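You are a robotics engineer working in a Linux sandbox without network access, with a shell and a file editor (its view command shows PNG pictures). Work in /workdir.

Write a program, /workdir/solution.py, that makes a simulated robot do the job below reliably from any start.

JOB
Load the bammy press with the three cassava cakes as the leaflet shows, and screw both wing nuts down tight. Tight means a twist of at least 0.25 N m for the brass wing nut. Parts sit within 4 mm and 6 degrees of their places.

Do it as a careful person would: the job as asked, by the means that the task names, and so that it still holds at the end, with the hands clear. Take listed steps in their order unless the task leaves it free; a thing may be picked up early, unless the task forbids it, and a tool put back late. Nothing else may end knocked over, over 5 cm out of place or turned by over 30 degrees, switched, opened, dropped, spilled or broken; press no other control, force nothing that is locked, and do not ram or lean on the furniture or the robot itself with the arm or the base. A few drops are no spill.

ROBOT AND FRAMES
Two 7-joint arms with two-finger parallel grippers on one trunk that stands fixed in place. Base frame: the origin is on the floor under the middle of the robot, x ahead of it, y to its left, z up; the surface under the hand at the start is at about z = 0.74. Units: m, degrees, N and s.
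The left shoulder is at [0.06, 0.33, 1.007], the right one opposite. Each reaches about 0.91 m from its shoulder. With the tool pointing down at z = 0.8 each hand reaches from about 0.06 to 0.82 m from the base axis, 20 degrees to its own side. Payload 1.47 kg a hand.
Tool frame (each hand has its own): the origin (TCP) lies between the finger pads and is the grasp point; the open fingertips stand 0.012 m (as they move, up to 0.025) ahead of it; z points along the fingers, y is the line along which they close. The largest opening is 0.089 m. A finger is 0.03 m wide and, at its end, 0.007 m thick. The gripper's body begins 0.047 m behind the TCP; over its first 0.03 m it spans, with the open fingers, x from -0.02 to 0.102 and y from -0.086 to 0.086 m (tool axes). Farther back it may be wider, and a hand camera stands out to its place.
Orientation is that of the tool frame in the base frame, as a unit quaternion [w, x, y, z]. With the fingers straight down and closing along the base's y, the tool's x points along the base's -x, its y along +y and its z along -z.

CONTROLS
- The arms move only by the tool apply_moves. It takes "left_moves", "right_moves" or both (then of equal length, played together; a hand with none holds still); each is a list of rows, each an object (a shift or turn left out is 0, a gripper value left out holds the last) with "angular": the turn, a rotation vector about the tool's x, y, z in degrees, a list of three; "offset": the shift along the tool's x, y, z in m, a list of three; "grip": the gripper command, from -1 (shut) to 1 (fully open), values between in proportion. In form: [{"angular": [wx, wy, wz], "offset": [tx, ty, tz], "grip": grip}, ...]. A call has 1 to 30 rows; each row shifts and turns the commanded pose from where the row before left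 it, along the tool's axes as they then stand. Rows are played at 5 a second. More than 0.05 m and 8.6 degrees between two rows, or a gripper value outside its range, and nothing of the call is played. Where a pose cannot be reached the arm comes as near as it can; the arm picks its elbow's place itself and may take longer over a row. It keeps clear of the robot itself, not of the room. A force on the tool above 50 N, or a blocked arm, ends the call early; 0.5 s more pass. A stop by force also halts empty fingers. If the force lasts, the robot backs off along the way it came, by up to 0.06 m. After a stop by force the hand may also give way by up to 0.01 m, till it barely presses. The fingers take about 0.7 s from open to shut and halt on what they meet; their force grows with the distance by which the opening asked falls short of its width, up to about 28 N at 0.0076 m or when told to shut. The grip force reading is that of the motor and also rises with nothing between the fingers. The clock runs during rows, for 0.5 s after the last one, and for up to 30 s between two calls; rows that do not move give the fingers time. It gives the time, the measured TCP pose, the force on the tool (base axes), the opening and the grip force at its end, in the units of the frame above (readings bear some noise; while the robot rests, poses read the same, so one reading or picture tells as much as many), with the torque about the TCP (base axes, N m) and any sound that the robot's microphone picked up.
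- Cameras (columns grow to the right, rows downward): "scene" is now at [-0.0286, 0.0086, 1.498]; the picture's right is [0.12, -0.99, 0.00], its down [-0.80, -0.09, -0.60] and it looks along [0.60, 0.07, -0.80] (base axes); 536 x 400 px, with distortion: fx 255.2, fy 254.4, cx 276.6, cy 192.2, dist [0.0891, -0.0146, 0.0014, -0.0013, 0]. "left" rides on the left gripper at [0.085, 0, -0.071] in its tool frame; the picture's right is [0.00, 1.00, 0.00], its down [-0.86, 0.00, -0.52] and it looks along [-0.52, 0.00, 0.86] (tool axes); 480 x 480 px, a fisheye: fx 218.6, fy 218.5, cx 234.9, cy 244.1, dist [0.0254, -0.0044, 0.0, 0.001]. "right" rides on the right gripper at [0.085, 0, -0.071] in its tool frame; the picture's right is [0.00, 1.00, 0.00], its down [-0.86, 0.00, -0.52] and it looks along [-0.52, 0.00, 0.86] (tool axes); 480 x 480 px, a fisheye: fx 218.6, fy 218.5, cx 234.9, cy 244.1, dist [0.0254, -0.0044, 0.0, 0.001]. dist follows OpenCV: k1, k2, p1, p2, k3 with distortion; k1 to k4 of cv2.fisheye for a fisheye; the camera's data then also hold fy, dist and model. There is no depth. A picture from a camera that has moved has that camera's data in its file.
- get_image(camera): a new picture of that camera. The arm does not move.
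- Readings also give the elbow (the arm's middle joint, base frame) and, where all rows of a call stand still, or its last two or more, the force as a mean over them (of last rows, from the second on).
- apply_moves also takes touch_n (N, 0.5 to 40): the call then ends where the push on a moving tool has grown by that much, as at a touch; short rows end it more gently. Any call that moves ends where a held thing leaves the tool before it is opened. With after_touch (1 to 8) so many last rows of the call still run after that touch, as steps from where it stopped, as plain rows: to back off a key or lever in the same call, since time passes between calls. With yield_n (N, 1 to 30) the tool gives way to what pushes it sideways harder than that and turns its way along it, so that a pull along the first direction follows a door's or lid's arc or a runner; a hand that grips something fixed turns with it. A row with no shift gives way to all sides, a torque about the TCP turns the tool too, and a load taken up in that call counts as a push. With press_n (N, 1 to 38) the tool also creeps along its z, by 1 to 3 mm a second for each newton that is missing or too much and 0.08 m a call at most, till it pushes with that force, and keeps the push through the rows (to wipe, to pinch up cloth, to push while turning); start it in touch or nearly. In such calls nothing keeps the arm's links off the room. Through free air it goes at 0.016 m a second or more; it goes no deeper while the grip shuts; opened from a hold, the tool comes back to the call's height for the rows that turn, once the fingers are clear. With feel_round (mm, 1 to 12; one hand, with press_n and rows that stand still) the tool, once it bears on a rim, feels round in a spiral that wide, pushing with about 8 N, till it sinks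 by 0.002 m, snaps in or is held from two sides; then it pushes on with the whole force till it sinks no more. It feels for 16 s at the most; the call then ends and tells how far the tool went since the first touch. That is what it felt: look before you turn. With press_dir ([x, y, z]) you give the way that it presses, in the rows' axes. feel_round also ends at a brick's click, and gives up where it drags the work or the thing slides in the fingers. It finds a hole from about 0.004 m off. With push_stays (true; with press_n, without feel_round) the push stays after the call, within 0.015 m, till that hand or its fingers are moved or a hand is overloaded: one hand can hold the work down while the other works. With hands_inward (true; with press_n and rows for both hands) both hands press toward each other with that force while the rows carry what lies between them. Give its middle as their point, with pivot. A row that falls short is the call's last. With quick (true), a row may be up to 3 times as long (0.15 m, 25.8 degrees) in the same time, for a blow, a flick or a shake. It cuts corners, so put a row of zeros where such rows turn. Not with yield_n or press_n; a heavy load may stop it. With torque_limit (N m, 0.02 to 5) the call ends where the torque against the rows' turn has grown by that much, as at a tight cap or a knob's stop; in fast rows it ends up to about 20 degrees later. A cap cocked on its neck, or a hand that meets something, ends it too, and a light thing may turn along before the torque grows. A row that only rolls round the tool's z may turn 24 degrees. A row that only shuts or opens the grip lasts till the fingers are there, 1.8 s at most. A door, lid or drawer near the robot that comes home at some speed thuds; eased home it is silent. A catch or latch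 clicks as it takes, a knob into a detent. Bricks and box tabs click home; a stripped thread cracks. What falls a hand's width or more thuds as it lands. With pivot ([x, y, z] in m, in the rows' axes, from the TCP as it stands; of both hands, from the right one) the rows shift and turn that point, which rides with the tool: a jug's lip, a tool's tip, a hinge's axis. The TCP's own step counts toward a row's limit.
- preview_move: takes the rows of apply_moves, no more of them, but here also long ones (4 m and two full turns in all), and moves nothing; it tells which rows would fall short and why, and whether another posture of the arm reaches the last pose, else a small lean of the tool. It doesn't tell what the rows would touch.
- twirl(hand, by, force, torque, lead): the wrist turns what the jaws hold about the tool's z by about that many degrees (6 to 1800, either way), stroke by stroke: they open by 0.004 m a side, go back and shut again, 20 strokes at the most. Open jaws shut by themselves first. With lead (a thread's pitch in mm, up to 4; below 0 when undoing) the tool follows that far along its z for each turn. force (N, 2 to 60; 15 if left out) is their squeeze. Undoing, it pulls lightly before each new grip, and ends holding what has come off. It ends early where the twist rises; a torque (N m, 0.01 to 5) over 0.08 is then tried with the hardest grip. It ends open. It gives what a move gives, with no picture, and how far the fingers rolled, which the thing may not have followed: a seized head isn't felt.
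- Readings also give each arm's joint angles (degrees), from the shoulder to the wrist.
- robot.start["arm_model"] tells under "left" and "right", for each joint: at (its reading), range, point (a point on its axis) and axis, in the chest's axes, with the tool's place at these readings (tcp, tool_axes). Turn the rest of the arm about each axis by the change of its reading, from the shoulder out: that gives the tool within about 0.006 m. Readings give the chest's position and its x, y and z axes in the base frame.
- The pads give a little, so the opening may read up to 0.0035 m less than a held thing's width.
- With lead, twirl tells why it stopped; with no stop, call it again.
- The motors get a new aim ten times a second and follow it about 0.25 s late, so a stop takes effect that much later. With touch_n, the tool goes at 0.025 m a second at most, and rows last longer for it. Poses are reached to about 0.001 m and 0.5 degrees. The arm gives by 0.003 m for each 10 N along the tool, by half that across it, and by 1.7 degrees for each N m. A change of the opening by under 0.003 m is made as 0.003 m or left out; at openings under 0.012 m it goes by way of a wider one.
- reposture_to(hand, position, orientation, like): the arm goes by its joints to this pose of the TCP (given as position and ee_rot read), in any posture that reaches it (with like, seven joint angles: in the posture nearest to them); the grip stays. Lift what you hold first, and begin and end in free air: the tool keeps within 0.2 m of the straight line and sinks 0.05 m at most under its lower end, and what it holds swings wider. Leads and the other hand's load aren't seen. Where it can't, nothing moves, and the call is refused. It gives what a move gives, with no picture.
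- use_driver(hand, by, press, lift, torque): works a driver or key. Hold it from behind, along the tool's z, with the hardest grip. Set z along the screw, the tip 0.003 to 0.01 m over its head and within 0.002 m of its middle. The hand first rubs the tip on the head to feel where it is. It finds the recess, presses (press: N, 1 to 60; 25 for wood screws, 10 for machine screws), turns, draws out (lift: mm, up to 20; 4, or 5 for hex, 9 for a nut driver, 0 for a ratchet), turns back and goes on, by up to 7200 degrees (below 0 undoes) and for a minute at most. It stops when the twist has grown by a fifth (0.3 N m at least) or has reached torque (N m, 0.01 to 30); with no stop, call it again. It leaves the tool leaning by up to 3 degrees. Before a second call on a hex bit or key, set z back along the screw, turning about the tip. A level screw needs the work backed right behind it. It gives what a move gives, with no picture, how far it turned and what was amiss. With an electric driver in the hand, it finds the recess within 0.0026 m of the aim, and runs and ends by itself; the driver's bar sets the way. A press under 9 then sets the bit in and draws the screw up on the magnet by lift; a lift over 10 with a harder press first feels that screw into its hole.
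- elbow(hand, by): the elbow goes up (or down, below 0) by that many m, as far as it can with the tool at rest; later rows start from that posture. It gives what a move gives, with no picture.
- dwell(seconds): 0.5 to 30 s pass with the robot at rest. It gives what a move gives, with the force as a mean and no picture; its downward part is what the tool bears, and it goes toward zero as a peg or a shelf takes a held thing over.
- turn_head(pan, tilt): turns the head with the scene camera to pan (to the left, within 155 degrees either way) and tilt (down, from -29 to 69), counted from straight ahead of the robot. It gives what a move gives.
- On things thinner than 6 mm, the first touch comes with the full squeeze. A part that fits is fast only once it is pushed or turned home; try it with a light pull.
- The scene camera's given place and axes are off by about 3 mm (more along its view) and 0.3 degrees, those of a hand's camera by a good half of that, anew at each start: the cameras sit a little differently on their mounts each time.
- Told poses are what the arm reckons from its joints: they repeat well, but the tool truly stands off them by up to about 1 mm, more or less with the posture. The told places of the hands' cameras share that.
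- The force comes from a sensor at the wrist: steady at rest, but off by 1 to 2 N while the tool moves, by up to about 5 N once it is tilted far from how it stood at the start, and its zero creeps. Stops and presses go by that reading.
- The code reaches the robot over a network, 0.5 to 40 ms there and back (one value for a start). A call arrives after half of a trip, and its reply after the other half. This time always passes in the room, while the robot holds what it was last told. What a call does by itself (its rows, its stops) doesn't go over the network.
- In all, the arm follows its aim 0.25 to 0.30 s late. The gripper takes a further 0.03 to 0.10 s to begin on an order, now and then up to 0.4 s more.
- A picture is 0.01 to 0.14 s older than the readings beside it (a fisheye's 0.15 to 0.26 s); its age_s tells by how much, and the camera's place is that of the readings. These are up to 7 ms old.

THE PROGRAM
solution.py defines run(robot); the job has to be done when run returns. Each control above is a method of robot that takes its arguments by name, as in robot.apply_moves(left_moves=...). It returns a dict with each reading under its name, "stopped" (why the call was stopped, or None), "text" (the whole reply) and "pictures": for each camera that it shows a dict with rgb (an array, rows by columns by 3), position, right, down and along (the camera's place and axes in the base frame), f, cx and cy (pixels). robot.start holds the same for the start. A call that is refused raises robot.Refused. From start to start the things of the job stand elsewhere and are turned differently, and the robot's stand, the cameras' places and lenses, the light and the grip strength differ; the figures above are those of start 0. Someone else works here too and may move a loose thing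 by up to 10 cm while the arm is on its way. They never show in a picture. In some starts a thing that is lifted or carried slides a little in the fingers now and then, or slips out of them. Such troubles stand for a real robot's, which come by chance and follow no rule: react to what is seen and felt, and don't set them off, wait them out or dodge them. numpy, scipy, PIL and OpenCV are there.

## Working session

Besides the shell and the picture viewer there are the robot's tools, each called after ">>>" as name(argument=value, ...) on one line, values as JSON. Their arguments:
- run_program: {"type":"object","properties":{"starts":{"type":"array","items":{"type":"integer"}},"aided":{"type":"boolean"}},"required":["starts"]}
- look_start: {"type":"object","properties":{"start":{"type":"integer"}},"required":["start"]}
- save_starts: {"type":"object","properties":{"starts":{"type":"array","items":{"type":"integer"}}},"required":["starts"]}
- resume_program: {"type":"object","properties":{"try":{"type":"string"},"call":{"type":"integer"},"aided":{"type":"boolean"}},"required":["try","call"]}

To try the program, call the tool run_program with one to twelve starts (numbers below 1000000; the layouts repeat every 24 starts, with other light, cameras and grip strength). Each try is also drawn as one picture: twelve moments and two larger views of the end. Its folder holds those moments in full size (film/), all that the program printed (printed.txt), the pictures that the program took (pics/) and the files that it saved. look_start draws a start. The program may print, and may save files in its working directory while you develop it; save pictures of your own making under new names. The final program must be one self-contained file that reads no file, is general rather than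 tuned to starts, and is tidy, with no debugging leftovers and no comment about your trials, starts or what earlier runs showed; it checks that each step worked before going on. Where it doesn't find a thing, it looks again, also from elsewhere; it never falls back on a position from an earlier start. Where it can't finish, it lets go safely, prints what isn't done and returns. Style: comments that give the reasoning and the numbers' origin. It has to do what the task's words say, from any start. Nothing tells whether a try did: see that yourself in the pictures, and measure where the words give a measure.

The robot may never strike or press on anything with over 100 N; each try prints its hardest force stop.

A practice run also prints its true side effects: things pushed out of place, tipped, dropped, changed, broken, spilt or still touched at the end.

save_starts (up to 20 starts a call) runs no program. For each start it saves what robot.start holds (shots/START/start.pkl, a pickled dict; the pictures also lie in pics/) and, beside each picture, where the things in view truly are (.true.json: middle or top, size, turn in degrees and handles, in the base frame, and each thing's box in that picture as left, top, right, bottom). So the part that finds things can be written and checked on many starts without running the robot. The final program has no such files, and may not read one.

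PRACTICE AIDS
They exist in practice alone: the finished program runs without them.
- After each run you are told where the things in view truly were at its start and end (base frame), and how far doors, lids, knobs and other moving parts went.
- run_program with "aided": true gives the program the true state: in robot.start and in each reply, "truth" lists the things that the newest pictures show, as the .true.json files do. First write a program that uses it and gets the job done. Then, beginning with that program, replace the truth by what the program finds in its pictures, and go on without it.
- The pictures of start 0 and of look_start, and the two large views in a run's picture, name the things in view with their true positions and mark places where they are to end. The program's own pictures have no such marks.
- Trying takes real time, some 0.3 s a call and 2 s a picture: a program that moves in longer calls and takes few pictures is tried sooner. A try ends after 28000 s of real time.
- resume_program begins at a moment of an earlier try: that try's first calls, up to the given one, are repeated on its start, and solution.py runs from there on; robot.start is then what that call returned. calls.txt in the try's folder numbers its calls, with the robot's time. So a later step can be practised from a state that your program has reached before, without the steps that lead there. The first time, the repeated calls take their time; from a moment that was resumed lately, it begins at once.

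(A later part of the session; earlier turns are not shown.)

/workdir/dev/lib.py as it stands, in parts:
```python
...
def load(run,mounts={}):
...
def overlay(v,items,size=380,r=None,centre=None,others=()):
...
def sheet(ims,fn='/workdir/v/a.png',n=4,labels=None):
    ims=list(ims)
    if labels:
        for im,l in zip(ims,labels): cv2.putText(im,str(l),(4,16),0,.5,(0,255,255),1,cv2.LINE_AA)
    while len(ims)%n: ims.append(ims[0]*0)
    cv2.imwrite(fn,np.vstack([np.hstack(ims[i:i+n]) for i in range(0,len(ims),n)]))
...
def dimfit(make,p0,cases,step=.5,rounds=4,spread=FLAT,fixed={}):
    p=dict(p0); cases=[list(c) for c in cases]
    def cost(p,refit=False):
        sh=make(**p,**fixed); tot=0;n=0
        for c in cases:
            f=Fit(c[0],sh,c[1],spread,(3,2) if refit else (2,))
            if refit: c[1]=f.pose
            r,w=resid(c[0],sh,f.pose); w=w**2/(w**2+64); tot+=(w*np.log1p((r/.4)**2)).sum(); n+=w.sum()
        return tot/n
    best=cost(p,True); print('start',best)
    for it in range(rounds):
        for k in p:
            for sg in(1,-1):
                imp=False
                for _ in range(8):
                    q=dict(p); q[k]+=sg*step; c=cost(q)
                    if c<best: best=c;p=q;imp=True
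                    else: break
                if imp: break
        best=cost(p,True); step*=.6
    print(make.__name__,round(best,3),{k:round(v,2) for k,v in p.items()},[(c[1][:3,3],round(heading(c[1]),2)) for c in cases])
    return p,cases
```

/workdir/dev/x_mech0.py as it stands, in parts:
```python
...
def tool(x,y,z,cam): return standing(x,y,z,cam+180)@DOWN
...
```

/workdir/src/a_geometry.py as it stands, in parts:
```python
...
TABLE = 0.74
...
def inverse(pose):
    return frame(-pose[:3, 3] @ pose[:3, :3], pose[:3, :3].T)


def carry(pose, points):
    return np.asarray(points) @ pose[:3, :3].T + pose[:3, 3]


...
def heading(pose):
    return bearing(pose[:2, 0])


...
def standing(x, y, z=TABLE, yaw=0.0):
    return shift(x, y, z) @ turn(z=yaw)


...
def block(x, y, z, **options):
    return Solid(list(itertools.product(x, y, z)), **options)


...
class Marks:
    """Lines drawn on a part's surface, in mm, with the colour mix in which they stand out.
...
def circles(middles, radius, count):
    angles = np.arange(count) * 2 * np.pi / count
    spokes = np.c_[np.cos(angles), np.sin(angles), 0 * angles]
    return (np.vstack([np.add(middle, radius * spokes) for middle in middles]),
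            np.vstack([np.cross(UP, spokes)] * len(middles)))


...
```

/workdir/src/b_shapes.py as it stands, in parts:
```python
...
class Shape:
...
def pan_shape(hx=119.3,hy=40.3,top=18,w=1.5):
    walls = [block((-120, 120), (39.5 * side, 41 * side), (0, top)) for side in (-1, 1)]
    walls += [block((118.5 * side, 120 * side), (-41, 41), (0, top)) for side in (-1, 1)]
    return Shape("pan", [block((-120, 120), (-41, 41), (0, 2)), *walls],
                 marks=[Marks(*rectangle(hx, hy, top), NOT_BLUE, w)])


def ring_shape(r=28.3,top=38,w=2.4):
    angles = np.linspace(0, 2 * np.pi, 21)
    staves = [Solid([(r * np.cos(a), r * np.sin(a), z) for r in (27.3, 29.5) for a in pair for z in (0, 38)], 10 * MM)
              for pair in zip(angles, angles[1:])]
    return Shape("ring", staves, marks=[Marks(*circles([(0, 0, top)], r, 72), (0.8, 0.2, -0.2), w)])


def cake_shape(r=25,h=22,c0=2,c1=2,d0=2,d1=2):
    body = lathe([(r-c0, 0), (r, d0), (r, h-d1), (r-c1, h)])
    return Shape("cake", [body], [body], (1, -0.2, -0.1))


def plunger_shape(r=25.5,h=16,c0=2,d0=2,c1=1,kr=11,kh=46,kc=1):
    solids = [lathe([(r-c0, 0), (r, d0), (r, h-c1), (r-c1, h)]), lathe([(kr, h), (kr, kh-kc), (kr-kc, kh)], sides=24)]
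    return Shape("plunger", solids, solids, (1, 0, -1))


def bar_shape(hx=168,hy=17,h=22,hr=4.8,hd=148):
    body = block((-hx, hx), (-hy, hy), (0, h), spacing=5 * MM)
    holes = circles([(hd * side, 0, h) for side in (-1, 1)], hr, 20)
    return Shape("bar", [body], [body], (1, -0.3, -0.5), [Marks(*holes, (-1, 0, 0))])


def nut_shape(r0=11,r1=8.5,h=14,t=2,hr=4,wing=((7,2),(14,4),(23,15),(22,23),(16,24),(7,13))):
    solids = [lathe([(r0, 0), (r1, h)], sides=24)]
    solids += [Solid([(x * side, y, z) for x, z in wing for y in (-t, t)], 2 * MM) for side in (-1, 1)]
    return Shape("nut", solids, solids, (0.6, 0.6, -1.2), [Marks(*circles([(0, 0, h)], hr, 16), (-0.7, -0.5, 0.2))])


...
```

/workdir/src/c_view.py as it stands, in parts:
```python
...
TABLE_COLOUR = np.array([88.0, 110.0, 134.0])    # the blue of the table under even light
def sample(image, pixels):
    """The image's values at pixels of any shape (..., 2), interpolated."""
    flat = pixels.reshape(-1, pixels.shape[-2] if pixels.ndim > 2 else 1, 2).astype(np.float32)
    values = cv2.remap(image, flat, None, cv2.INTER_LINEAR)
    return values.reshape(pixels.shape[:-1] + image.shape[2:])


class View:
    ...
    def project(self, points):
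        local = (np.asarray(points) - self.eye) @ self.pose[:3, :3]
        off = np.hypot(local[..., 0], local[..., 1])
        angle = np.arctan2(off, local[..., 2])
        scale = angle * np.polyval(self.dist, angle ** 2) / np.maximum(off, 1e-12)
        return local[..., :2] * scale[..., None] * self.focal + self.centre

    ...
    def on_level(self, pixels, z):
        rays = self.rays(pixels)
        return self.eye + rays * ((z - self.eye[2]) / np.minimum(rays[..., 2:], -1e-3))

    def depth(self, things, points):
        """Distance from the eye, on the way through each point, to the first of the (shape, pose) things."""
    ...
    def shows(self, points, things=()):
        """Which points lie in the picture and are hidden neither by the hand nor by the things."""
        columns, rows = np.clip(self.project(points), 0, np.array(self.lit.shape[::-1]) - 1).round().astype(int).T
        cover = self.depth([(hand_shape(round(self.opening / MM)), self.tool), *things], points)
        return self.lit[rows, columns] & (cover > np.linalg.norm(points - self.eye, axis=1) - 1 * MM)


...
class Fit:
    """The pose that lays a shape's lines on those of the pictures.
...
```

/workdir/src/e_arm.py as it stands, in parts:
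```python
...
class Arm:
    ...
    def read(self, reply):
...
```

>>> resume_program(try="011_start24", call=254, aided=true)

```text
start 24: the program ran to its end; ended at 459 s after 81 calls; force stops 0; side effects: bammy cake2 broken; picture: runs/012_start24/film.png
truly, at the start (base frame, m): drip pan middle [0.484, 0.473, 0.749], turned -19.0 degrees; pierced ring middle [0.731, 0.635, 0.759], turned 31.0 degrees; cassava cake middle [0.485, -0.184, 0.763], turned -124.0 degrees; wooden plunger middle [0.41, 0.026, 0.763], turned 43.0 degrees; pierced ring middle [0.731, 0.406, 0.759], turned -16.0 degrees; cassava cake middle [0.363, -0.275, 0.751], turned -43.0 degrees; wooden plunger middle [0.69, -0.141, 0.763], turned 129.0 degrees; pierced ring middle [0.503, 0.205, 0.759], turned 124.0 degrees; cassava cake middle [0.735, -0.341, 0.751], turned 23.0 degrees; wooden plunger middle [0.61, -0.407, 0.763], turned -11.0 degrees; press bar middle [0.699, 0.102, 0.751], turned -90.0 degrees; brass wing nut middle [0.723, 0.491, 0.752], turned -34.0 degrees; brass wing nut middle [0.798, -0.079, 0.752], turned -146.0 degrees; cassava board middle [0.471, -0.192, 0.746], turned -111.0 degrees
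truly, at the end (base frame, m): drip pan middle [0.589, 0.119, 0.779], turned -90.0 degrees; pierced ring middle [0.731, 0.635, 0.759], turned 31.0 degrees; cassava cake middle [0.485, -0.184, 0.763], turned -124.0 degrees; wooden plunger middle [0.41, 0.026, 0.763], turned 43.0 degrees; pierced ring middle [0.589, 0.119, 0.793], turned -106.0 degrees; wooden plunger middle [0.588, 0.043, 0.819], turned -141.0 degrees; pierced ring middle [0.588, 0.042, 0.793], turned -146.0 degrees; cassava cake middle [0.735, -0.341, 0.751], turned 23.0 degrees; wooden plunger middle [0.61, -0.407, 0.763], turned -11.0 degrees; press bar middle [0.588, 0.12, 0.853], turned -90.0 degrees; brass wing nut middle [0.588, 0.268, 0.876], turned 49.0 degrees; brass wing nut middle [0.798, -0.079, 0.752], turned -146.0 degrees; cassava root middle [1.02, -0.38, 0.759], turned -78.0 degrees; cassava board middle [0.471, -0.192, 0.746], turned -111.0 degrees; cassava root middle [1.085, -0.411, 0.759], turned -96.0 degrees; leaflet middle [0.976, 0.207, 0.873], turned -97.0 degrees
real time 281 pictures 5
```

```bash
cd /workdir && cut -c1-500 runs/012_start24/debug.txt
```

```text
ready l t 360.2 p 587.6 267.9 897.5 w 56.4 sq 0.0 F 0.3 0.0 0.2 T 0.01 0.05 0.00 err -0.4 0.2 0.5 | 0.1 0.1 0.1  
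shut l t 361.4 p 588.0 268.2 897.6 w 19.5 sq 21.4 F 1.7 0.5 -0.3 T 0.06 -0.01 -0.01 err 0.0 0.5 0.6 | 0.1 0.1 0.1  
turned l t 363.7 p 588.0 268.1 899.6 w 17.1 sq 21.9 F -1.3 0.7 5.3 T 0.03 0.06 0.04 err 0.0 0.4 2.6 | -0.5 -0.6 -179.5  
back l t 368.1 p 588.4 267.7 895.9 w 56.4 sq 0.1 F 0.2 -0.1 -0.1 T 0.01 0.04 0.00 err 0.4 0.0 -0.4 | -0.2 0.1 0.5  
shut l t 369.2 p 588.4 267.8 895.9 w 18.3 sq 22.0 F -0.3 -0.2 0.0 T 0.00 0.03 0.01 err 0.4 0.1 -0.4 | -0.2 0.1 0.5  
turned l t 371.5 p 588.2 268.1 895.4 w 18.3 sq 21.5 F -0.1 0.1 0.2 T 0.05 0.00 0.04 err 0.2 0.4 -0.9 | 0.3 -0.2 -179.5  
back l t 375.5 p 588.2 267.7 895.1 w 55.5 sq 0.0 F -0.1 -0.1 0.2 T 0.01 0.00 0.01 err 0.2 0.0 -0.6 | -0.1 -0.1 -0.0  
shut l t 376.9 p 588.3 267.8 895.0 w 18.3 sq 21.8 F 0.5 0.2 0.3 T 0.04 -0.03 0.02 err 0.3 0.1 -0.7 | -0.1 -0.1 -0.0  
turned l t 379.2 p 587.9 268.3 894.7 w 18.3 sq 22.1 F 0.5 0.7 0.5 T -0.03 0.05 0.05 err -0.1 0.6 -1.0 | 0.2 -0.1 -179.8  
back l t 383.2 p 589.2 268.1 895.8 w 55.5 sq 0.0 F -0.4 0.2 0.0 T -0.01 -0.06 0.01 err 1.2 0.4 0.7 | -0.1 0.2 0.2  
shut l t 384.7 p 588.7 267.8 895.9 w 18.0 sq 21.0 F -1.3 -0.9 0.4 T -0.01 0.11 0.01 err 0.7 0.1 0.8 | -0.1 0.2 0.2  
turned l t 387.1 p 588.1 268.3 895.4 w 18.0 sq 22.0 F -3.8 -0.3 2.5 T 0.00 0.04 0.03 err 0.1 0.6 0.3 | -0.4 -0.0 -179.4  
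back l t 391.5 p 587.5 268.6 894.6 w 56.1 sq 0.0 F 0.1 -0.1 0.2 T 0.01 0.02 0.00 err -0.5 0.9 0.1 | 0.1 0.1 0.5  
shut l t 392.6 p 587.6 268.8 894.7 w 18.0 sq 21.9 F 0.2 0.1 0.1 T 0.02 -0.05 -0.01 err -0.4 1.1 0.2 | 0.1 0.1 -0.0  
turned l t 395.9 p 588.4 267.3 894.3 w 18.0 sq 21.3 F 3.7 -0.7 1.1 T 0.02 -0.01 -0.03 err 0.4 -0.4 -0.2 | 0.0 -0.4 -179.4  
back l t 400.1 p 587.1 268.0 893.3 w 56.4 sq 0.0 F 0.0 0.2 0.1 T -0.02 0.00 0.00 err -0.9 0.3 -0.5 | -0.1 0.1 0.2  
shut l t 401.2 p 588.1 268.1 894.3 w 18.0 sq 21.7 F 2.9 0.4 0.2 T -0.03 -0.03 0.00 err 0.1 0.4 0.5 | -0.2 0.1 0.2  
turned l t 404.0 p 588.2 268.0 894.2 w 18.0 sq 21.8 F 3.2 0.0 1.5 T -0.01 -0.06 0.03 err 0.2 0.3 0.4 | 0.2 -0.3 -179.8  
back l t 408.1 p 588.2 267.7 893.7 w 56.4 sq 0.1 F -0.1 0.1 0.0 T -0.01 0.00 0.00 err 0.2 0.0 0.5 | 0.1 0.1 0.1  
shut l t 409.2 p 588.3 267.9 893.6 w 18.0 sq 21.9 F 0.9 -0.1 0.0 T 0.07 0.05 0.00 err 0.3 0.2 0.4 | 0.1 0.1 0.1  
turned l t 412.8 p 588.0 268.1 893.1 w 18.0 sq 22.0 F -0.3 0.3 2.9 T -0.01 0.05 0.02 err 0.0 0.4 -0.1 | -0.2 0.5 180.0  
back l t 416.8 p 588.2 267.3 892.4 w 56.4 sq 0.1 F 0.2 0.2 0.0 T -0.02 0.04 0.00 err 0.2 -0.4 -0.2 | -0.1 0.1 0.1  
shut l t 417.9 p 588.1 268.1 892.4 w 18.3 sq 21.4 F 0.5 -0.2 0.6 T -0.02 0.03 0.01 err 0.1 0.4 -0.2 | 0.0 0.0 0.2  
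turned l t 419.5 p 588.5 268.7 893.3 w 18.9 sq 21.7 F 0.3 0.7 1.4 T -0.01 0.02 -0.11 err 0.5 1.0 0.7 | -0.1 0.1 78.5 stopped in row 6 (left hand): the torque grew by the amount asked; the 
   pic 0 left t=420.5
   truth brass wing nut [0.588, 0.268, 0.876] 61.0 0 [0.864, 0.888]
step l t 422.3 p 588.5 268.6 893.6 w 18.3 sq 22.2 F -0.3 0.4 3.0 T 0.02 0.04 -0.02 err 0.5 0.9 1.0 | -0.1 0.1 82.1  
step l t 424.0 p 588.6 268.2 893.8 w 18.0 sq 21.6 F -0.4 -0.2 3.1 T 0.08 0.02 -0.06 err 0.6 0.5 1.2 | -0.1 0.1 86.1  
step l t 425.7 p 588.7 268.3 893.9 w 17.7 sq 21.4 F -1.1 0.1 4.5 T 0.04 0.03 0.08 err 0.7 0.6 1.3 | -0.2 0.1 89.9  
step l t 427.5 p 588.5 268.3 894.0 w 18.0 sq 21.9 F -1.4 -0.5 4.3 T 0.08 0.01 0.29 err 0.5 0.6 1.4 | -0.3 -0.0 93.3  
step l t 429.2 p 588.5 268.3 894.0 w 18.0 sq 21.8 F -1.2 -0.3 4.3 T 0.20 0.00 0.44 err 0.5 0.6 1.4 | -0.3 -0.1 97.0  
step l t 431.0 p 588.5 268.2 893.9 w 18.3 sq 22.5 F -1.4 -1.0 4.4 T 0.09 -0.02 0.49 err 0.5 0.5 1.3 | -0.2 -0.1 101.1  
step l t 432.8 p 588.5 268.3 893.9 w 18.9 sq 21.8 F -1.4 -0.8 4.3 T 0.13 -0.07 0.64 err 0.5 0.6 1.3 | -0.2 -0.2 104.9  
   pic 1 left t=433.8
   truth brass wing nut [0.588, 0.268, 0.876] 49.0 0 [0.864, 0.888]
   truth press bar [0.588, 0.12, 0.853] -90.0 0 [0.842, 0.864]
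open l t 435.4 p 588.4 268.2 893.8 w 56.4 sq 0.1 F -0.1 -0.2 0.3 T 0.03 -0.02 0.00   
   pic 2 left t=437.3
   truth brass wing nut [0.588, 0.268, 0.876] 49.0 0 [0.864, 0.888]
lower r t 445.3 p 734.7 -341.2 771.4 w 61.5 sq 0.1 F 0.0 0.3 0.5 T -0.07 -0.03 0.00 err -0.3 -0.2 -0.2 | 0.2 -0.1 -0.2  
cake 46.0 r t 448.2 p 734.8 -341.3 770.9 w 46.5 sq 1.7 F 0.0 0.0 1.8 T -0.02 -0.05 0.00   
cake 43.0 r t 450.2 p 734.9 -341.3 771.1 w 44.1 sq 3.0 F -0.7 0.1 3.1 T -0.02 -0.04 0.00   
cake 40.0 r t 451.9 p 735.0 -341.3 771.4 w 42.0 sq 4.3 F -0.6 0.0 2.9 T -0.02 -0.07 0.00   
cake 37.0 r t 453.6 p 735.0 -341.3 771.6 w 39.6 sq 6.4 F -0.4 0.1 3.0 T -0.03 -0.04 0.01   
cake 34.0 r t 455.6 p 734.4 -341.3 771.8 w 37.5 sq 8.5 F 1.1 0.2 3.0 T -0.01 -0.07 0.00   
   pic 3 right t=456.6
   pic 4 right t=459.5
[{'name': 'cassava cake', 'centre': [0.485, -0.184, 0.763], 'size': [0.05, 0.05, 0.022], 'yaw': -124.0, 'tilt': 0, 'foot_top_z': [0.752, 0.774]}, {'name': 'cassava cake', 'centre': [0.735, -0.341, 0.751], 'size': [0.05, 0.05, 0.022], 'yaw': 23.0, 'tilt': 0, 'foot_top_z': [0.74, 0.762]}]
```

```bash
cd /workdir && cat > dev/s2.py <<'E'
exec(open('/workdir/dev/lib.py').read())
def mosaic(views,z,res=.002,x=(.26,1.0),y=(-.7,.8)):
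    X,Y=np.meshgrid(np.arange(x[1],x[0],-res),np.arange(y[1],y[0],-res),indexing='ij'); P=np.stack([X,Y,0*X+z],-1)
    best=np.full(X.shape,.45); im=np.zeros(X.shape+(3,),np.float32)
    for v in views:
        d=np.linalg.norm(P-v.eye,axis=-1); m=d<best
        m[m]=v.shows(P[m]); best[m]=d[m]; im[m]=sample(v.image,v.project(P))[m]
    return im
if __name__=='__main__':
    ims=[]
    for s in range(1,7):
        V=load(f'007_start{s}'); t=time.time()
        im=mosaic([v for v in V if v.log['tag']=='survey'],.762); print(time.time()-t)
        ims.append(np.clip(im,0,255).astype(np.uint8)[...,::-1].copy())
        print(s,{(t['name'],tuple(t['centre']),t['yaw'],tuple(t['size']),t['tilt']) for v in V for t in v.log['truth'] if t['name'] in('leaflet',)})
    sheet(ims,n=2)
E
python3 dev/s2.py
```

```text
0.5010299682617188
1 {('leaflet', (0.96, 0.102, 0.873), -87.0, (0.42, 0.193, 0.265), 0)}
0.4678182601928711
2 {('leaflet', (0.966, -0.048, 0.873), -101.0, (0.42, 0.193, 0.265), 0)}
0.43735694885253906
3 {('leaflet', (0.917, 0.071, 0.873), -88.0, (0.42, 0.193, 0.265), 0)}
0.4688758850097656
4 {('leaflet', (0.976, 0.201, 0.873), -87.0, (0.42, 0.193, 0.265), 0)}
0.46052026748657227
5 {('leaflet', (0.941, 0.312, 0.873), -81.0, (0.42, 0.193, 0.265), 0)}
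0.4788210391998291
6 {('leaflet', (0.961, 0.183, 0.873), -92.0, (0.42, 0.193, 0.265), 0)}
```

View /workdir/v/a.png

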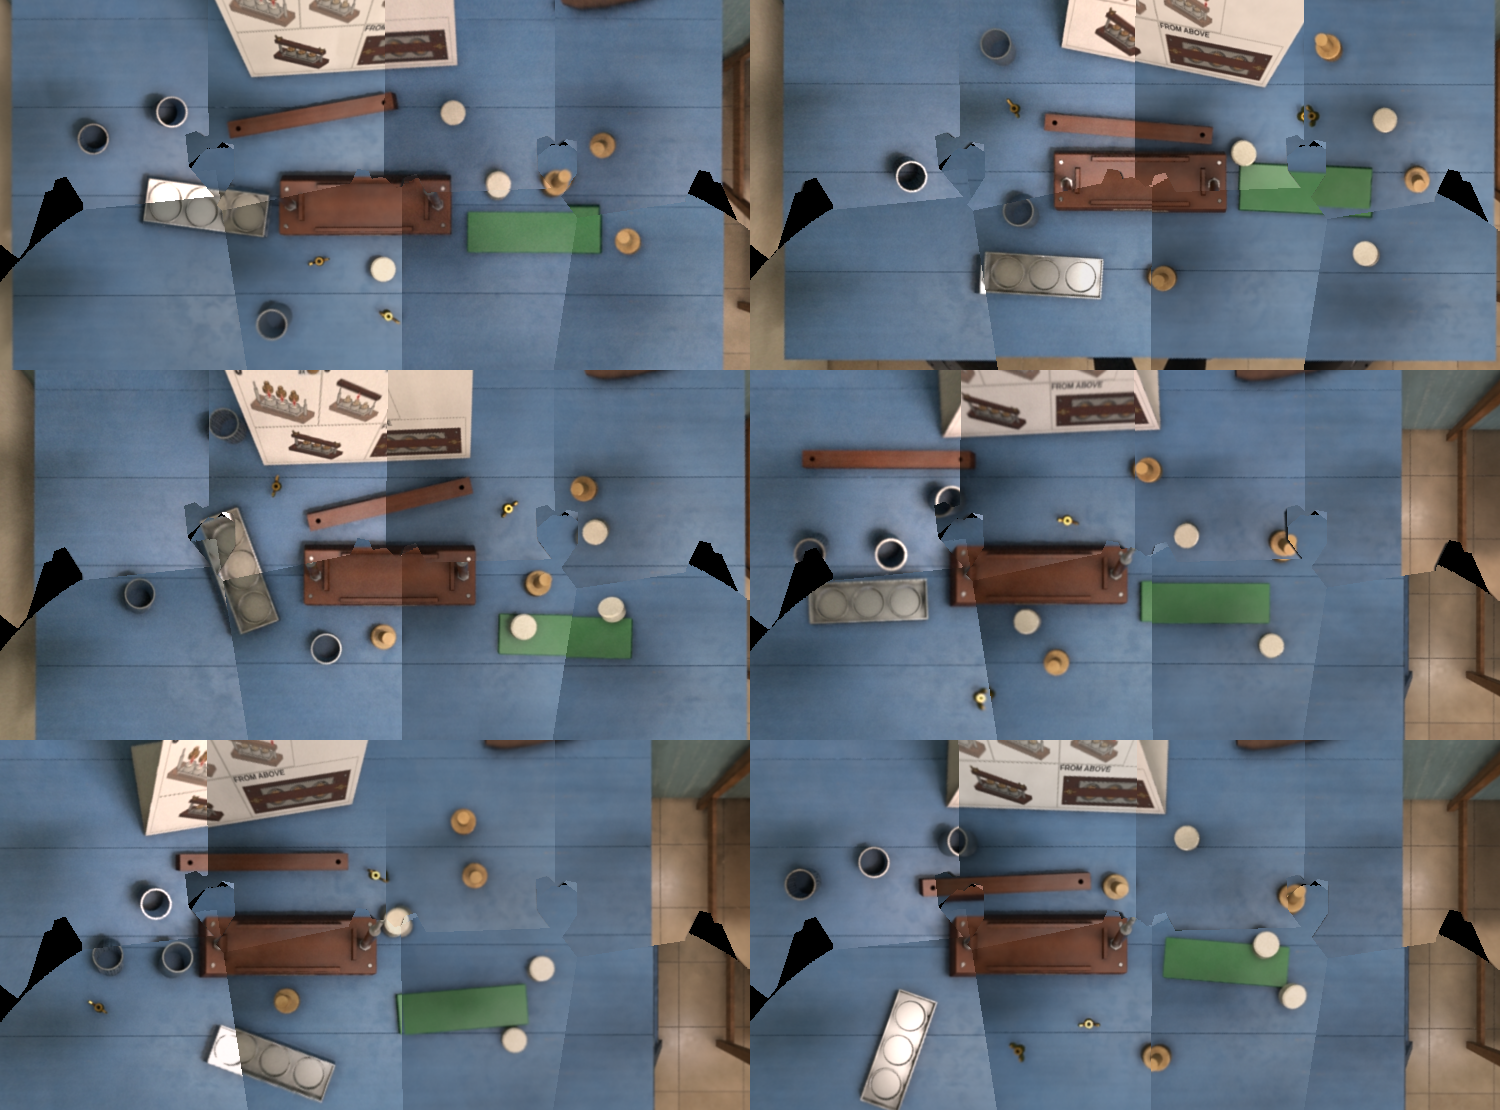

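```bash
cd /workdir && cat >> dev/lib.py <<'E'
NAMES={'drip pan':'pan','pierced ring':'ring','cassava cake':'cake','wooden plunger':'plunger','press bar':'bar','brass wing nut':'nut','cassava board':'board','leaflet':'leaflet'}
def truths(V):
    T={}
    for v in V:
        for t in v.log['truth'] or []:
            if t['name'] in NAMES: T[(t['name'],tuple(np.round(t['centre'],2)))]=t
    out=[]
    for t in T.values():
        if not any(o[0]==NAMES[t['name']] and np.linalg.norm(o[1][:2,3]-t['centre'][:2])<.01 for o in out):
            out.append((NAMES[t['name']],standing(*t['centre'][:2],t['centre'][2]-t['size'][2]/2,t['yaw']),t['tilt']))
    return out
E
cat > dev/s3.py <<'E'
exec(open('/workdir/dev/lib.py').read())
S={'pan':pan_shape(),'ring':ring_shape(),'cake':cake_shape(),'plunger':plunger_shape(),'bar':bar_shape(),'nut':nut_shape(r0=9,t=1),'board':Shape('b',[block((-130,130),(-42,42),(0,12))])}
def feat(c):
    l=np.log((np.maximum(c,0)+4)/(TABLE_COLOUR+4)); return np.stack([l[...,1],l[...,0]-l[...,2],l[...,1]-(l[...,0]+l[...,2])/2],-1)
D={}
pix=np.stack(np.meshgrid(np.arange(0,480,2),np.arange(0,400,2)),-1).astype(float)
for s in range(1,7):
    V=load(f'007_start{s}'); T=truths(V)
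    for v in V[::2]:
        P=v.on_level(pix,TABLE); ok=(np.linalg.norm(P-v.eye,axis=-1)<.42); ok[ok]=v.shows(P[ok]); any_=np.zeros(ok.shape,np.uint8)
        F=feat(sample(v.image,pix))
        for k,pose,tilt in T:
            if k=='leaflet': continue
            m=np.zeros(ok.shape,np.uint8); m[ok]=np.isfinite(v.depth([(S[k],pose)],P[ok])); any_|=m
            if k!='nut': m=cv2.erode(m,np.ones((2,2),np.uint8))
            if not tilt: D.setdefault(k,[]).append(F[m>0])
        m=ok&(cv2.dilate(any_,np.ones((5,5),np.uint8))==0)&(P[...,0]>.32)&(P[...,0]<.8)&(abs(P[...,1]-.1)<.55)&((P[...,0]<.5)|(P[...,0]>.72))
        D.setdefault('table',[]).append(F[m])
        m=(np.linalg.norm(P-v.eye,axis=-1)<.42)&(P[...,0]>.88)&(P[...,0]<1.1); lf=[p for k,p,_ in T if k=='leaflet'][0]; m&=abs(P[...,1]-lf[1,3])<.18; m[m]=v.shows(P[m]) if m.any() else []
        D.setdefault('leaf',[]).append(F[m])
im=np.full((700,1400,3),255,np.uint8); col=dict(pan=(128,128,128),ring=(255,0,255),cake=(0,200,200),plunger=(0,120,255),bar=(0,0,150),nut=(0,0,0),board=(0,180,0),table=(255,100,0),leaf=(200,200,255))
for k in ['table','leaf','pan','ring','cake','plunger','bar','board','nut']:
    d=np.vstack(D[k]); print(k,len(d),*[np.percentile(d[:,i],[2,10,50,90,98]).round(2) for i in range(3)])
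    for f in d[np.random.permutation(len(d))[:1500]]:
        cv2.circle(im,(int(100+f[1]*280),int(250-f[0]*200)),1,col[k],-1); cv2.circle(im,(int(800+f[1]*280),int(450-f[2]*600)),1,col[k],-1)
for a in np.arange(0,2.1,.5):
    for x0 in(100,800): cv2.line(im,(int(x0+a*280),0),(int(x0+a*280),700),(220,220,220))
for l in np.arange(-2,1.1,.5): cv2.line(im,(0,int(250-l*200)),(690,int(250-l*200)),(220,220,220)); cv2.putText(im,str(l),(0,int(250-l*200)),0,.5,0)
for g in np.arange(-.3,.7,.1): cv2.line(im,(700,int(450-g*600)),(1400,int(450-g*600)),(220,220,220)); cv2.putText(im,'%.1f'%g,(700,int(450-g*600)),0,.5,0)
cv2.imwrite('v/a.png',im)
E
python3 dev/s3.py
```

```text
table 264684 [-0.38 -0.16  0.03  0.18  0.24] [-0.08 -0.04  0.03  0.09  0.12] [-0.03 -0.01 -0.    0.01  0.02]
leaf 10159 [-0.89 -0.78  0.43  0.64  0.75] [0.02 0.56 0.6  0.91 1.02] [-0.17 -0.12 -0.02 -0.01  0.01]
pan 24469 [-0.78 -0.45  0.05  0.65  0.95] [0.01 0.42 0.55 0.61 0.63] [-0.03 -0.02  0.    0.03  0.04]
ring 5024 [-1.39 -1.13 -0.6   0.2   0.69] [-0.23 -0.07  0.14  0.45  0.52] [-0.04 -0.03 -0.    0.04  0.07]
cake 6066 [-0.61 -0.    0.54  0.68  0.72] [0.29 0.51 0.61 0.65 0.66] [-0.02 -0.01  0.01  0.02  0.03]
plunger 9472 [-0.92 -0.58  0.04  0.32  0.45] [0.42 0.88 1.06 1.17 1.27] [-0.02  0.03  0.06  0.09  0.11]
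bar 20964 [-1.75 -1.44 -0.67 -0.45 -0.08] [0.3  0.82 1.11 1.24 1.3 ] [-0.22 -0.18 -0.11 -0.09 -0.06]
board 25472 [-0.43 -0.04  0.18  0.28  0.35] [0.16 0.39 0.43 0.46 0.47] [0.11 0.24 0.31 0.41 0.45]
nut 2143 [-1.36 -0.99 -0.52  0.22  0.61] [0.12 0.33 1.08 1.59 2.04] [-0.01  0.02  0.2   0.39  0.53]
```

View /workdir/v/a.png

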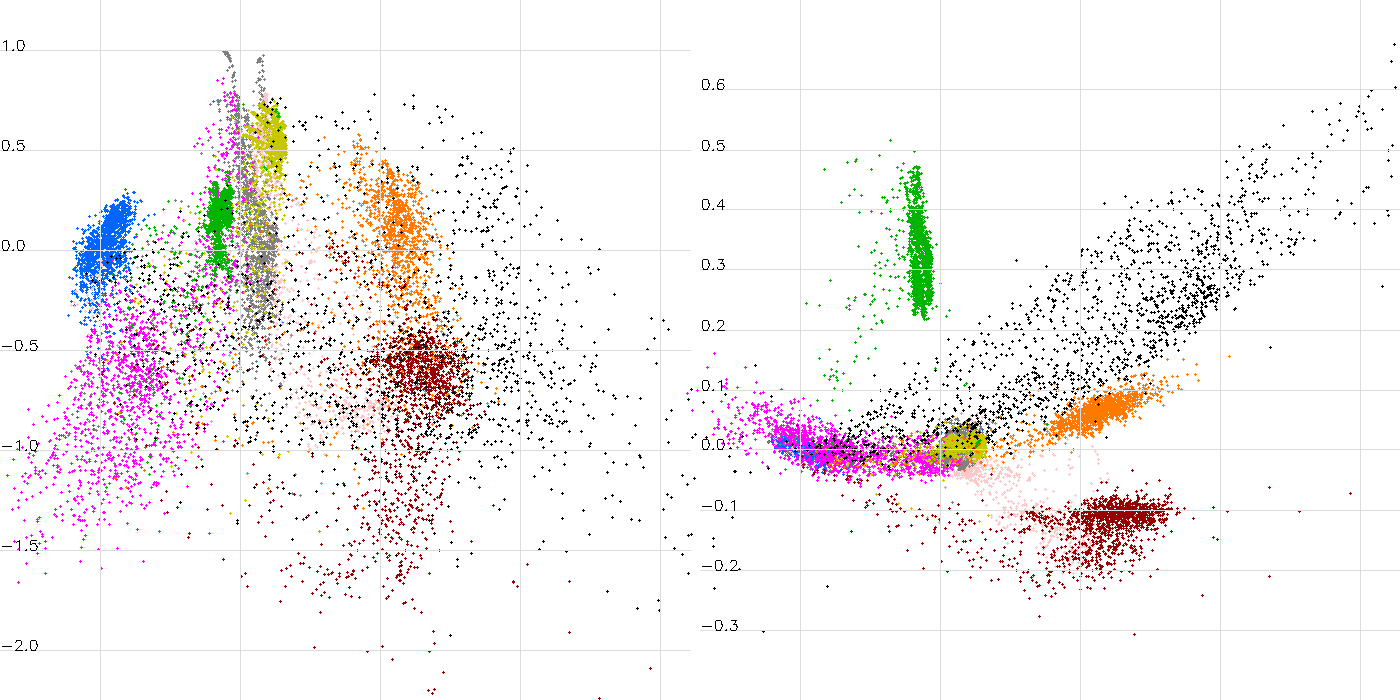

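```bash
cd /workdir && python3 - <<'E'
exec(open('/workdir/dev/lib.py').read())
V=load('009_start24')
I=(2,3,5,6,7,10,13,14,15,17,18,19)
ims=[cv2.resize((255*(V[i].log['pic']['rgb'][60:400,65:405,::-1]/255.)**.8).astype(np.uint8),(400,400),interpolation=cv2.INTER_CUBIC) for i in I]
sheet(ims,n=4,labels=I)
E
```

```text
(no output)
```

View /workdir/v/a.png

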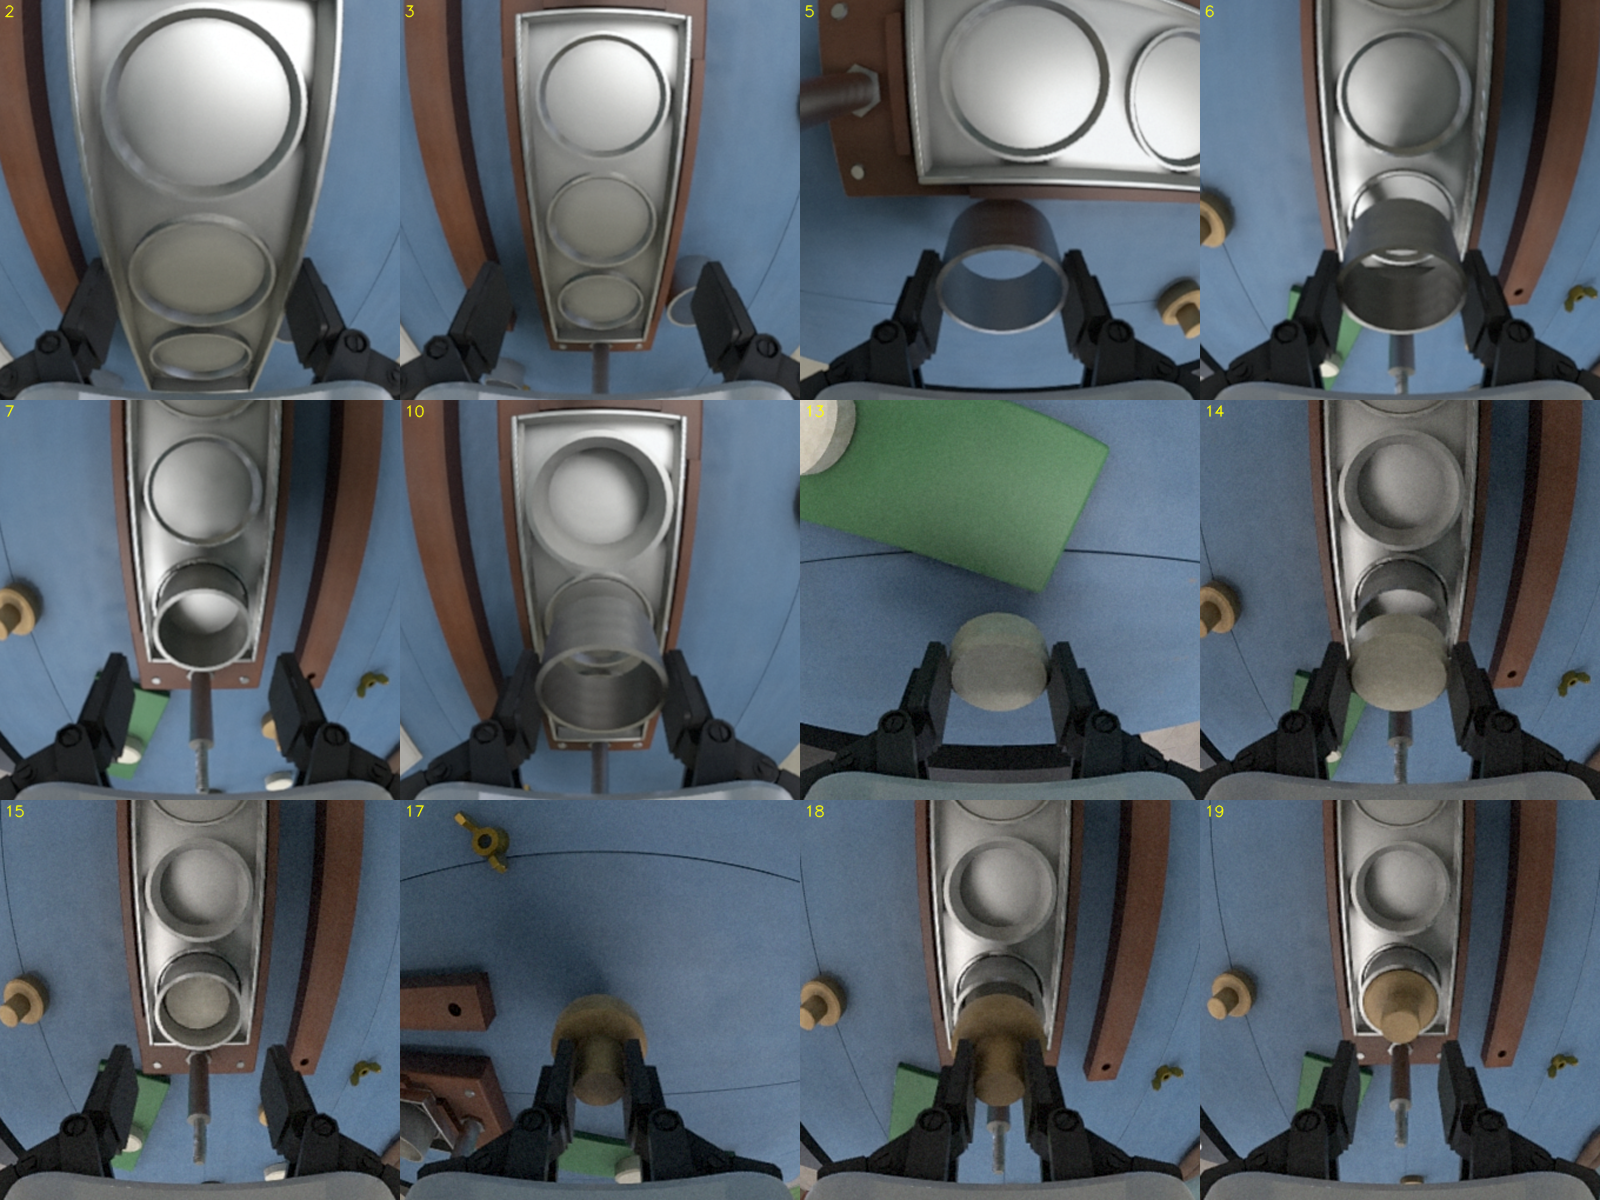

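```bash
cd /workdir && cat > dev/m5.py <<'E'
exec(open('/workdir/dev/lib.py').read())
ml,mr,press=pickle.load(open('dev/m0.pkl','rb'))
V=load('006_start0',{'left':ml,'right':mr})[25:30]
def nut2(r0=11,r1=8.5,h=14,t=2,hr=4,a=9,az=2,b=23,bz=17,c=21,cz=24,d=16,dz=24,e=7):
    s=nut_shape(r0,r1,h,t,hr,((a,az),(b,bz),(c,cz),(d,dz),(e,h))); s.mix=np.array([-.4,1.6,-1.15]); return s
t=[t for t in V[-1].log['truth'] if 'nut' in t['name']]; print(t,[v.tool[:3,3] for v in V])
t=min(t,key=lambda t:np.linalg.norm(t['centre']-V[-1].tool[:3,3]))
g=standing(*t['centre'][:2],TABLE,t['yaw'])
p,c=dimfit(nut2,dict(r0=11,r1=8.5,h=14,t=2,hr=4,a=9,az=2,b=23,bz=17,c=21,cz=24,d=16,dz=24,e=7),[(V,g)],step=.8,rounds=3)
sh=nut2(**p)
ims=[overlay(v,[(sh,c[0][1])],300) for v in V]+[overlay(v,[],300,r=max(20,np.ptp(v.project(carry(c[0][1],sh.points)),axis=0).max()/2+8),centre=v.project(carry(c[0][1],[0,0,.012]))) for v in V]
sheet(ims,n=5)
E
python3 dev/m5.py
```

```text
[{'name': 'brass wing nut', 'centre': [0.723, 0.491, 0.752], 'size': [0.046, 0.022, 0.024], 'yaw': -34.0, 'tilt': 0, 'foot_top_z': [0.74, 0.764]}, {'name': 'brass wing nut', 'centre': [0.798, -0.079, 0.752], 'size': [0.046, 0.022, 0.024], 'yaw': -146.0, 'tilt': 0, 'foot_top_z': [0.74, 0.764]}] [array([ 0.7597, -0.0898,  0.8702]), array([ 0.7877, -0.079 ,  0.7866]), array([ 0.7888, -0.078 ,  0.7874]), array([ 0.7877, -0.0801,  0.8016]), array([ 0.7881, -0.0788,  0.8223])]
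start 1.8406279908670728
nut2 1.312 {'r0': 8.6, 'r1': 10.1, 'h': 13.2, 't': 2, 'hr': 3.52, 'a': 8.04, 'az': 1.52, 'b': 22.71, 'bz': 16.49, 'c': 21, 'cz': 25.6, 'd': 16, 'dz': 24, 'e': 8.6} [(array([ 0.7973, -0.0797,  0.74  ]), np.float64(-145.71))]
```

View /workdir/v/a.png

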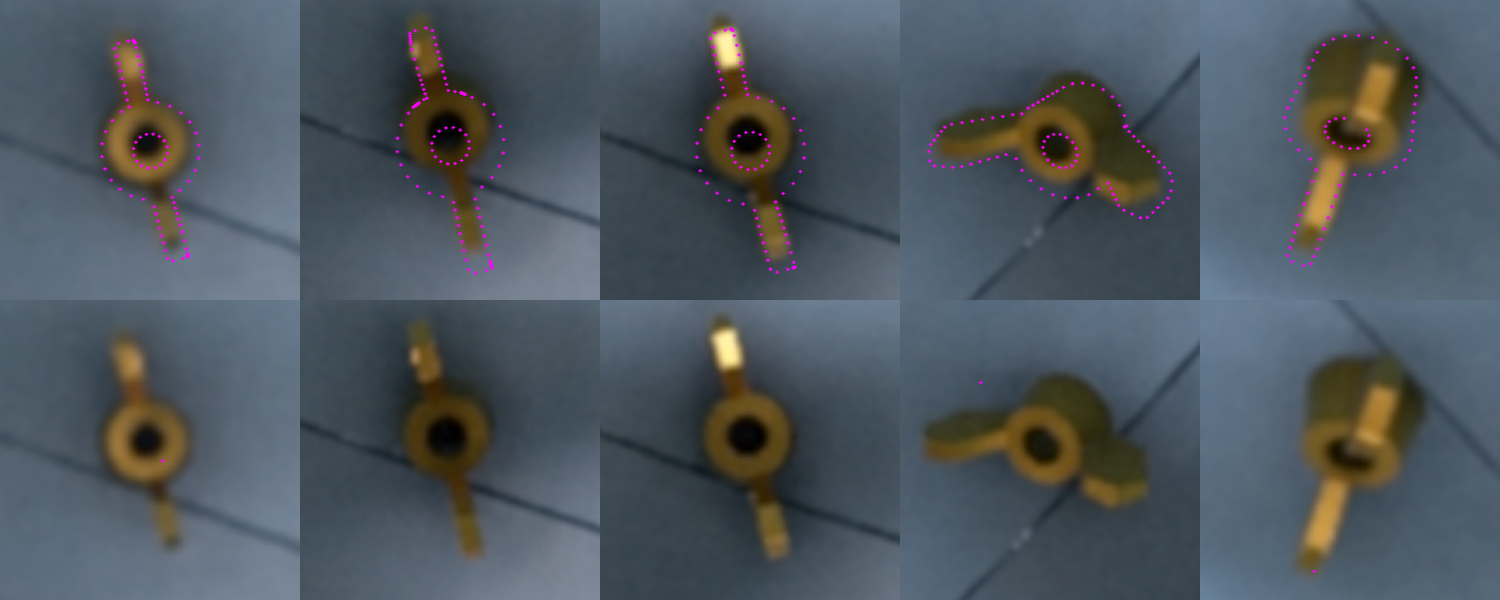

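```bash
cd /workdir && cat > dev/m5.py <<'E'
exec(open('/workdir/dev/lib.py').read())
ml,mr,press=pickle.load(open('dev/m0.pkl','rb'))
V=load('006_start0',{'left':ml,'right':mr})[25:30]
def nut2(r0=11,r1=8,h=14,t=2,hr=4,a=9,az=2,b=23,bz=17,c=20,cz=24,d=14,dz=23,e=7.5):
    s=nut_shape(r0,r1,h,t,hr,((a,az),(b,bz),(c,cz),(d,dz),(e,h))); s.mix=np.array([.3,.6,-.7])
    s.marks=[Marks(*circles([(0,0,h)],hr,20),(-.7,-.5,.2)),Marks(*circles([(0,0,h)],r1,32),(.8,.2,-.5))]
    return s
g=standing(.7975,-.0795,TABLE,-146)
p,c=dimfit(nut2,dict(r0=10.5,r1=8,h=14,t=2,hr=4,a=9,az=2,b=23,bz=17,c=20,cz=24,d=14,dz=23),[(V,g)],step=.5,rounds=3,spread=[.01,.01,1e-6,1e-4,1e-4,5])
sh=nut2(**p)
ims=[overlay(v,[(sh,c[0][1])],300) for v in V]
W=load('011_start24')
for i in (1,2,4,5,10):
    v=W[i]; t=min([t for t in v.log['truth'] if 'nut' in t['name']],key=lambda t:np.linalg.norm(t['centre']-v.tool[:3,3]))
    f=Fit([v],sh,standing(*t['centre'][:2],t['centre'][2]-.012,t['yaw']),[.003,.003,.003,1,1,5]); print(i,f.pose[:3,3],t['centre'],round(f.score,2),(inverse(v.tool)@f.pose)[:3,3]*1e3)
    ims.append(overlay(v,[(sh,f.pose)],300))
sheet(ims,n=5)
E
python3 dev/m5.py
```

```text
start 1.971737452034732
nut2 1.369 {'r0': 8.7, 'r1': 10.0, 'h': 15.98, 't': 2, 'hr': 4.5, 'a': 9.32, 'az': 2.1, 'b': 23, 'bz': 17, 'c': 20, 'cz': 24, 'd': 14, 'dz': 23} [(array([ 0.7971, -0.0797,  0.74  ]), np.float64(-145.77))]
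1 [0.721  0.489  0.7694] [0.723, 0.491, 0.782] 0.39 [-0.2875  2.9685 28.5615]
2 [0.591  0.268  0.8822] [0.589, 0.268, 0.895] 0.29 [ 0.6555  1.7644 28.9503]
4 [0.586  0.2677 0.8699] [0.588, 0.268, 0.883] 0.37 [ 0.7431  2.0028 29.3071]
5 [0.5893 0.2679 0.8702] [0.588, 0.268, 0.883] 0.27 [ 0.4989  1.2399 26.4574]
10 [0.5878 0.2682 0.8671] [0.588, 0.268, 0.881] 0.27 [-0.2856  0.192  22.2986]
```

View /workdir/v/a.png

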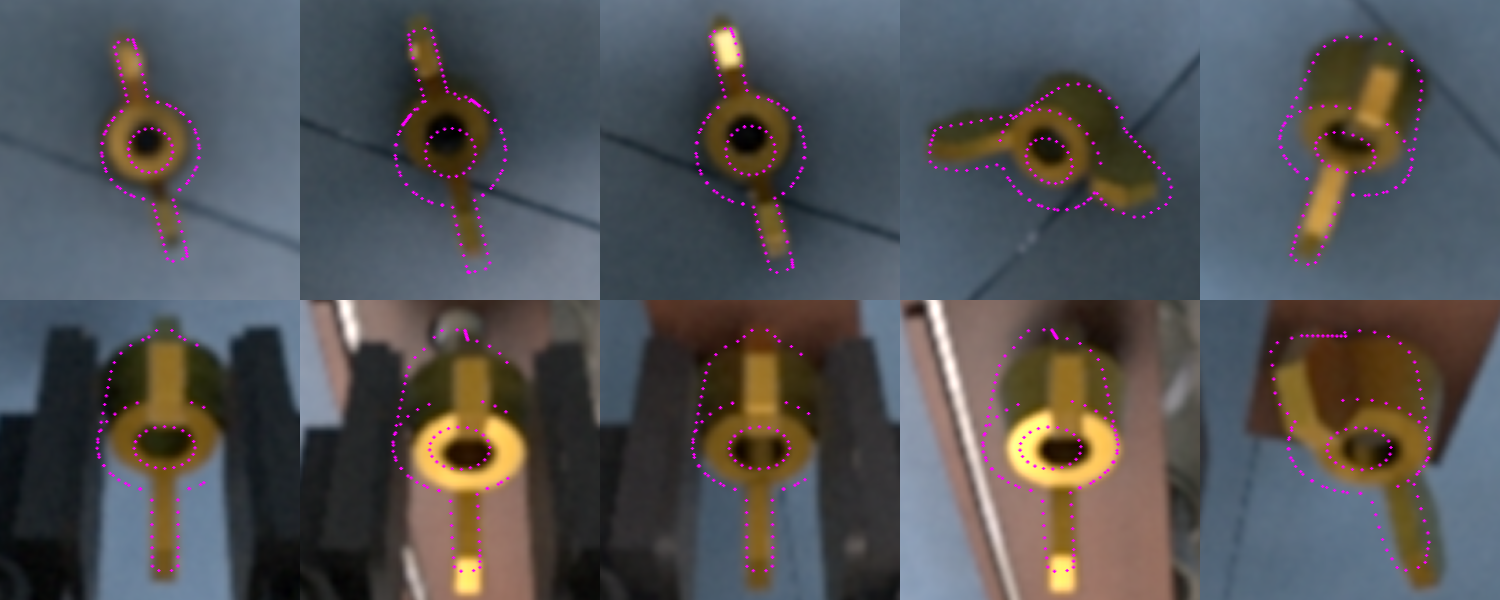

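```bash
cd /workdir && python3 - <<'E'
s=open('dev/lib.py').read()
s=s.replace("tot+=(w*np.log1p((r/.4)**2)).sum(); n+=w.sum()","tot+=(1-w/(1+(r/.6)**2)).sum(); n+=len(w)")
s=s.replace("f=Fit(c[0],sh,c[1],spread,","f=Fit(c[0],sh,c[1],c[2] if len(c)>2 else spread,")
s=s.replace("{k:round(v,2) for k,v in p.items()},[(c[1][:3,3],round(heading(c[1]),2)) for c in cases])","{k:round(v,2) for k,v in p.items()})")
open('dev/lib.py','w').write(s)
E
cat > dev/m5.py <<'E'
exec(open('/workdir/dev/lib.py').read())
ml,mr,press=pickle.load(open('dev/m0.pkl','rb'))
V=load('006_start0',{'left':ml,'right':mr})[25:30]
def nut2(r0=11,r1=8,h=14,t=2,hr=4,a=9,az=2,b=23,bz=17,c=20,cz=24,d=14,dz=23,e=7):
    s=nut_shape(r0,r1,h,t,hr,((a,az),(b,bz),(c,cz),(d,dz),(e,h))); s.mix=np.array([.3,.6,-.7])
    s.marks=[Marks(*circles([(0,0,h)],hr,20),(-.7,-.5,.2)),Marks(*circles([(0,0,h)],r1,32),(.8,.2,-.5))]
    return s
g=standing(.7978,-.0792,TABLE,-146)
p,c=dimfit(nut2,dict(r0=10.5,r1=8,h=13,t=2,hr=4,a=9,az=2,b=23,bz=17,c=20,cz=24,d=14,dz=23,e=7),[(V,g)],step=.7,rounds=4,spread=[.01,.01,1e-6,1e-4,1e-4,5])
sh=nut2(**p)
ims=[overlay(v,[(sh,c[0][1])],300) for v in V]
W=load('011_start24')
for i in (1,2,4,5,10):
    v=W[i]; t=min([t for t in v.log['truth'] if 'nut' in t['name']],key=lambda t:np.linalg.norm(t['centre']-v.tool[:3,3]))
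    f=Fit([v],sh,standing(*t['centre'][:2],t['centre'][2]-.012,t['yaw']),[.003,.003,.003,1,1,5]); print(i,f.pose[:3,3],t['centre'],round(f.score,2),(inverse(v.tool)@f.pose)[:3,3]*1e3)
    ims.append(overlay(v,[(sh,f.pose)],300))
sheet(ims,n=5)
E
python3 dev/m5.py
```

```text
start 0.6820121539734993
nut2 0.368 {'r0': 8.82, 'r1': 7.97, 'h': 10.93, 't': 2, 'hr': 3.82, 'a': 8.41, 'az': 2.5, 'b': 22.44, 'bz': 16.7, 'c': 18.24, 'cz': 22.73, 'd': 14.42, 'dz': 21.32, 'e': 6.02}
1 [0.7208 0.4892 0.7726] [0.723, 0.491, 0.782] 0.81 [-0.5282  2.907  25.3861]
2 [0.5922 0.2669 0.8875] [0.589, 0.268, 0.895] 0.76 [-0.32    3.0968 23.599 ]
4 [0.5863 0.2689 0.8742] [0.588, 0.268, 0.883] 0.81 [-0.5062  1.8606 24.9905]
5 [0.5912 0.2678 0.8759] [0.588, 0.268, 0.883] 0.74 [ 0.6315  3.2113 20.812 ]
10 [0.5861 0.2669 0.8731] [0.588, 0.268, 0.881] 0.79 [ 0.6231  2.0472 16.3005]
```

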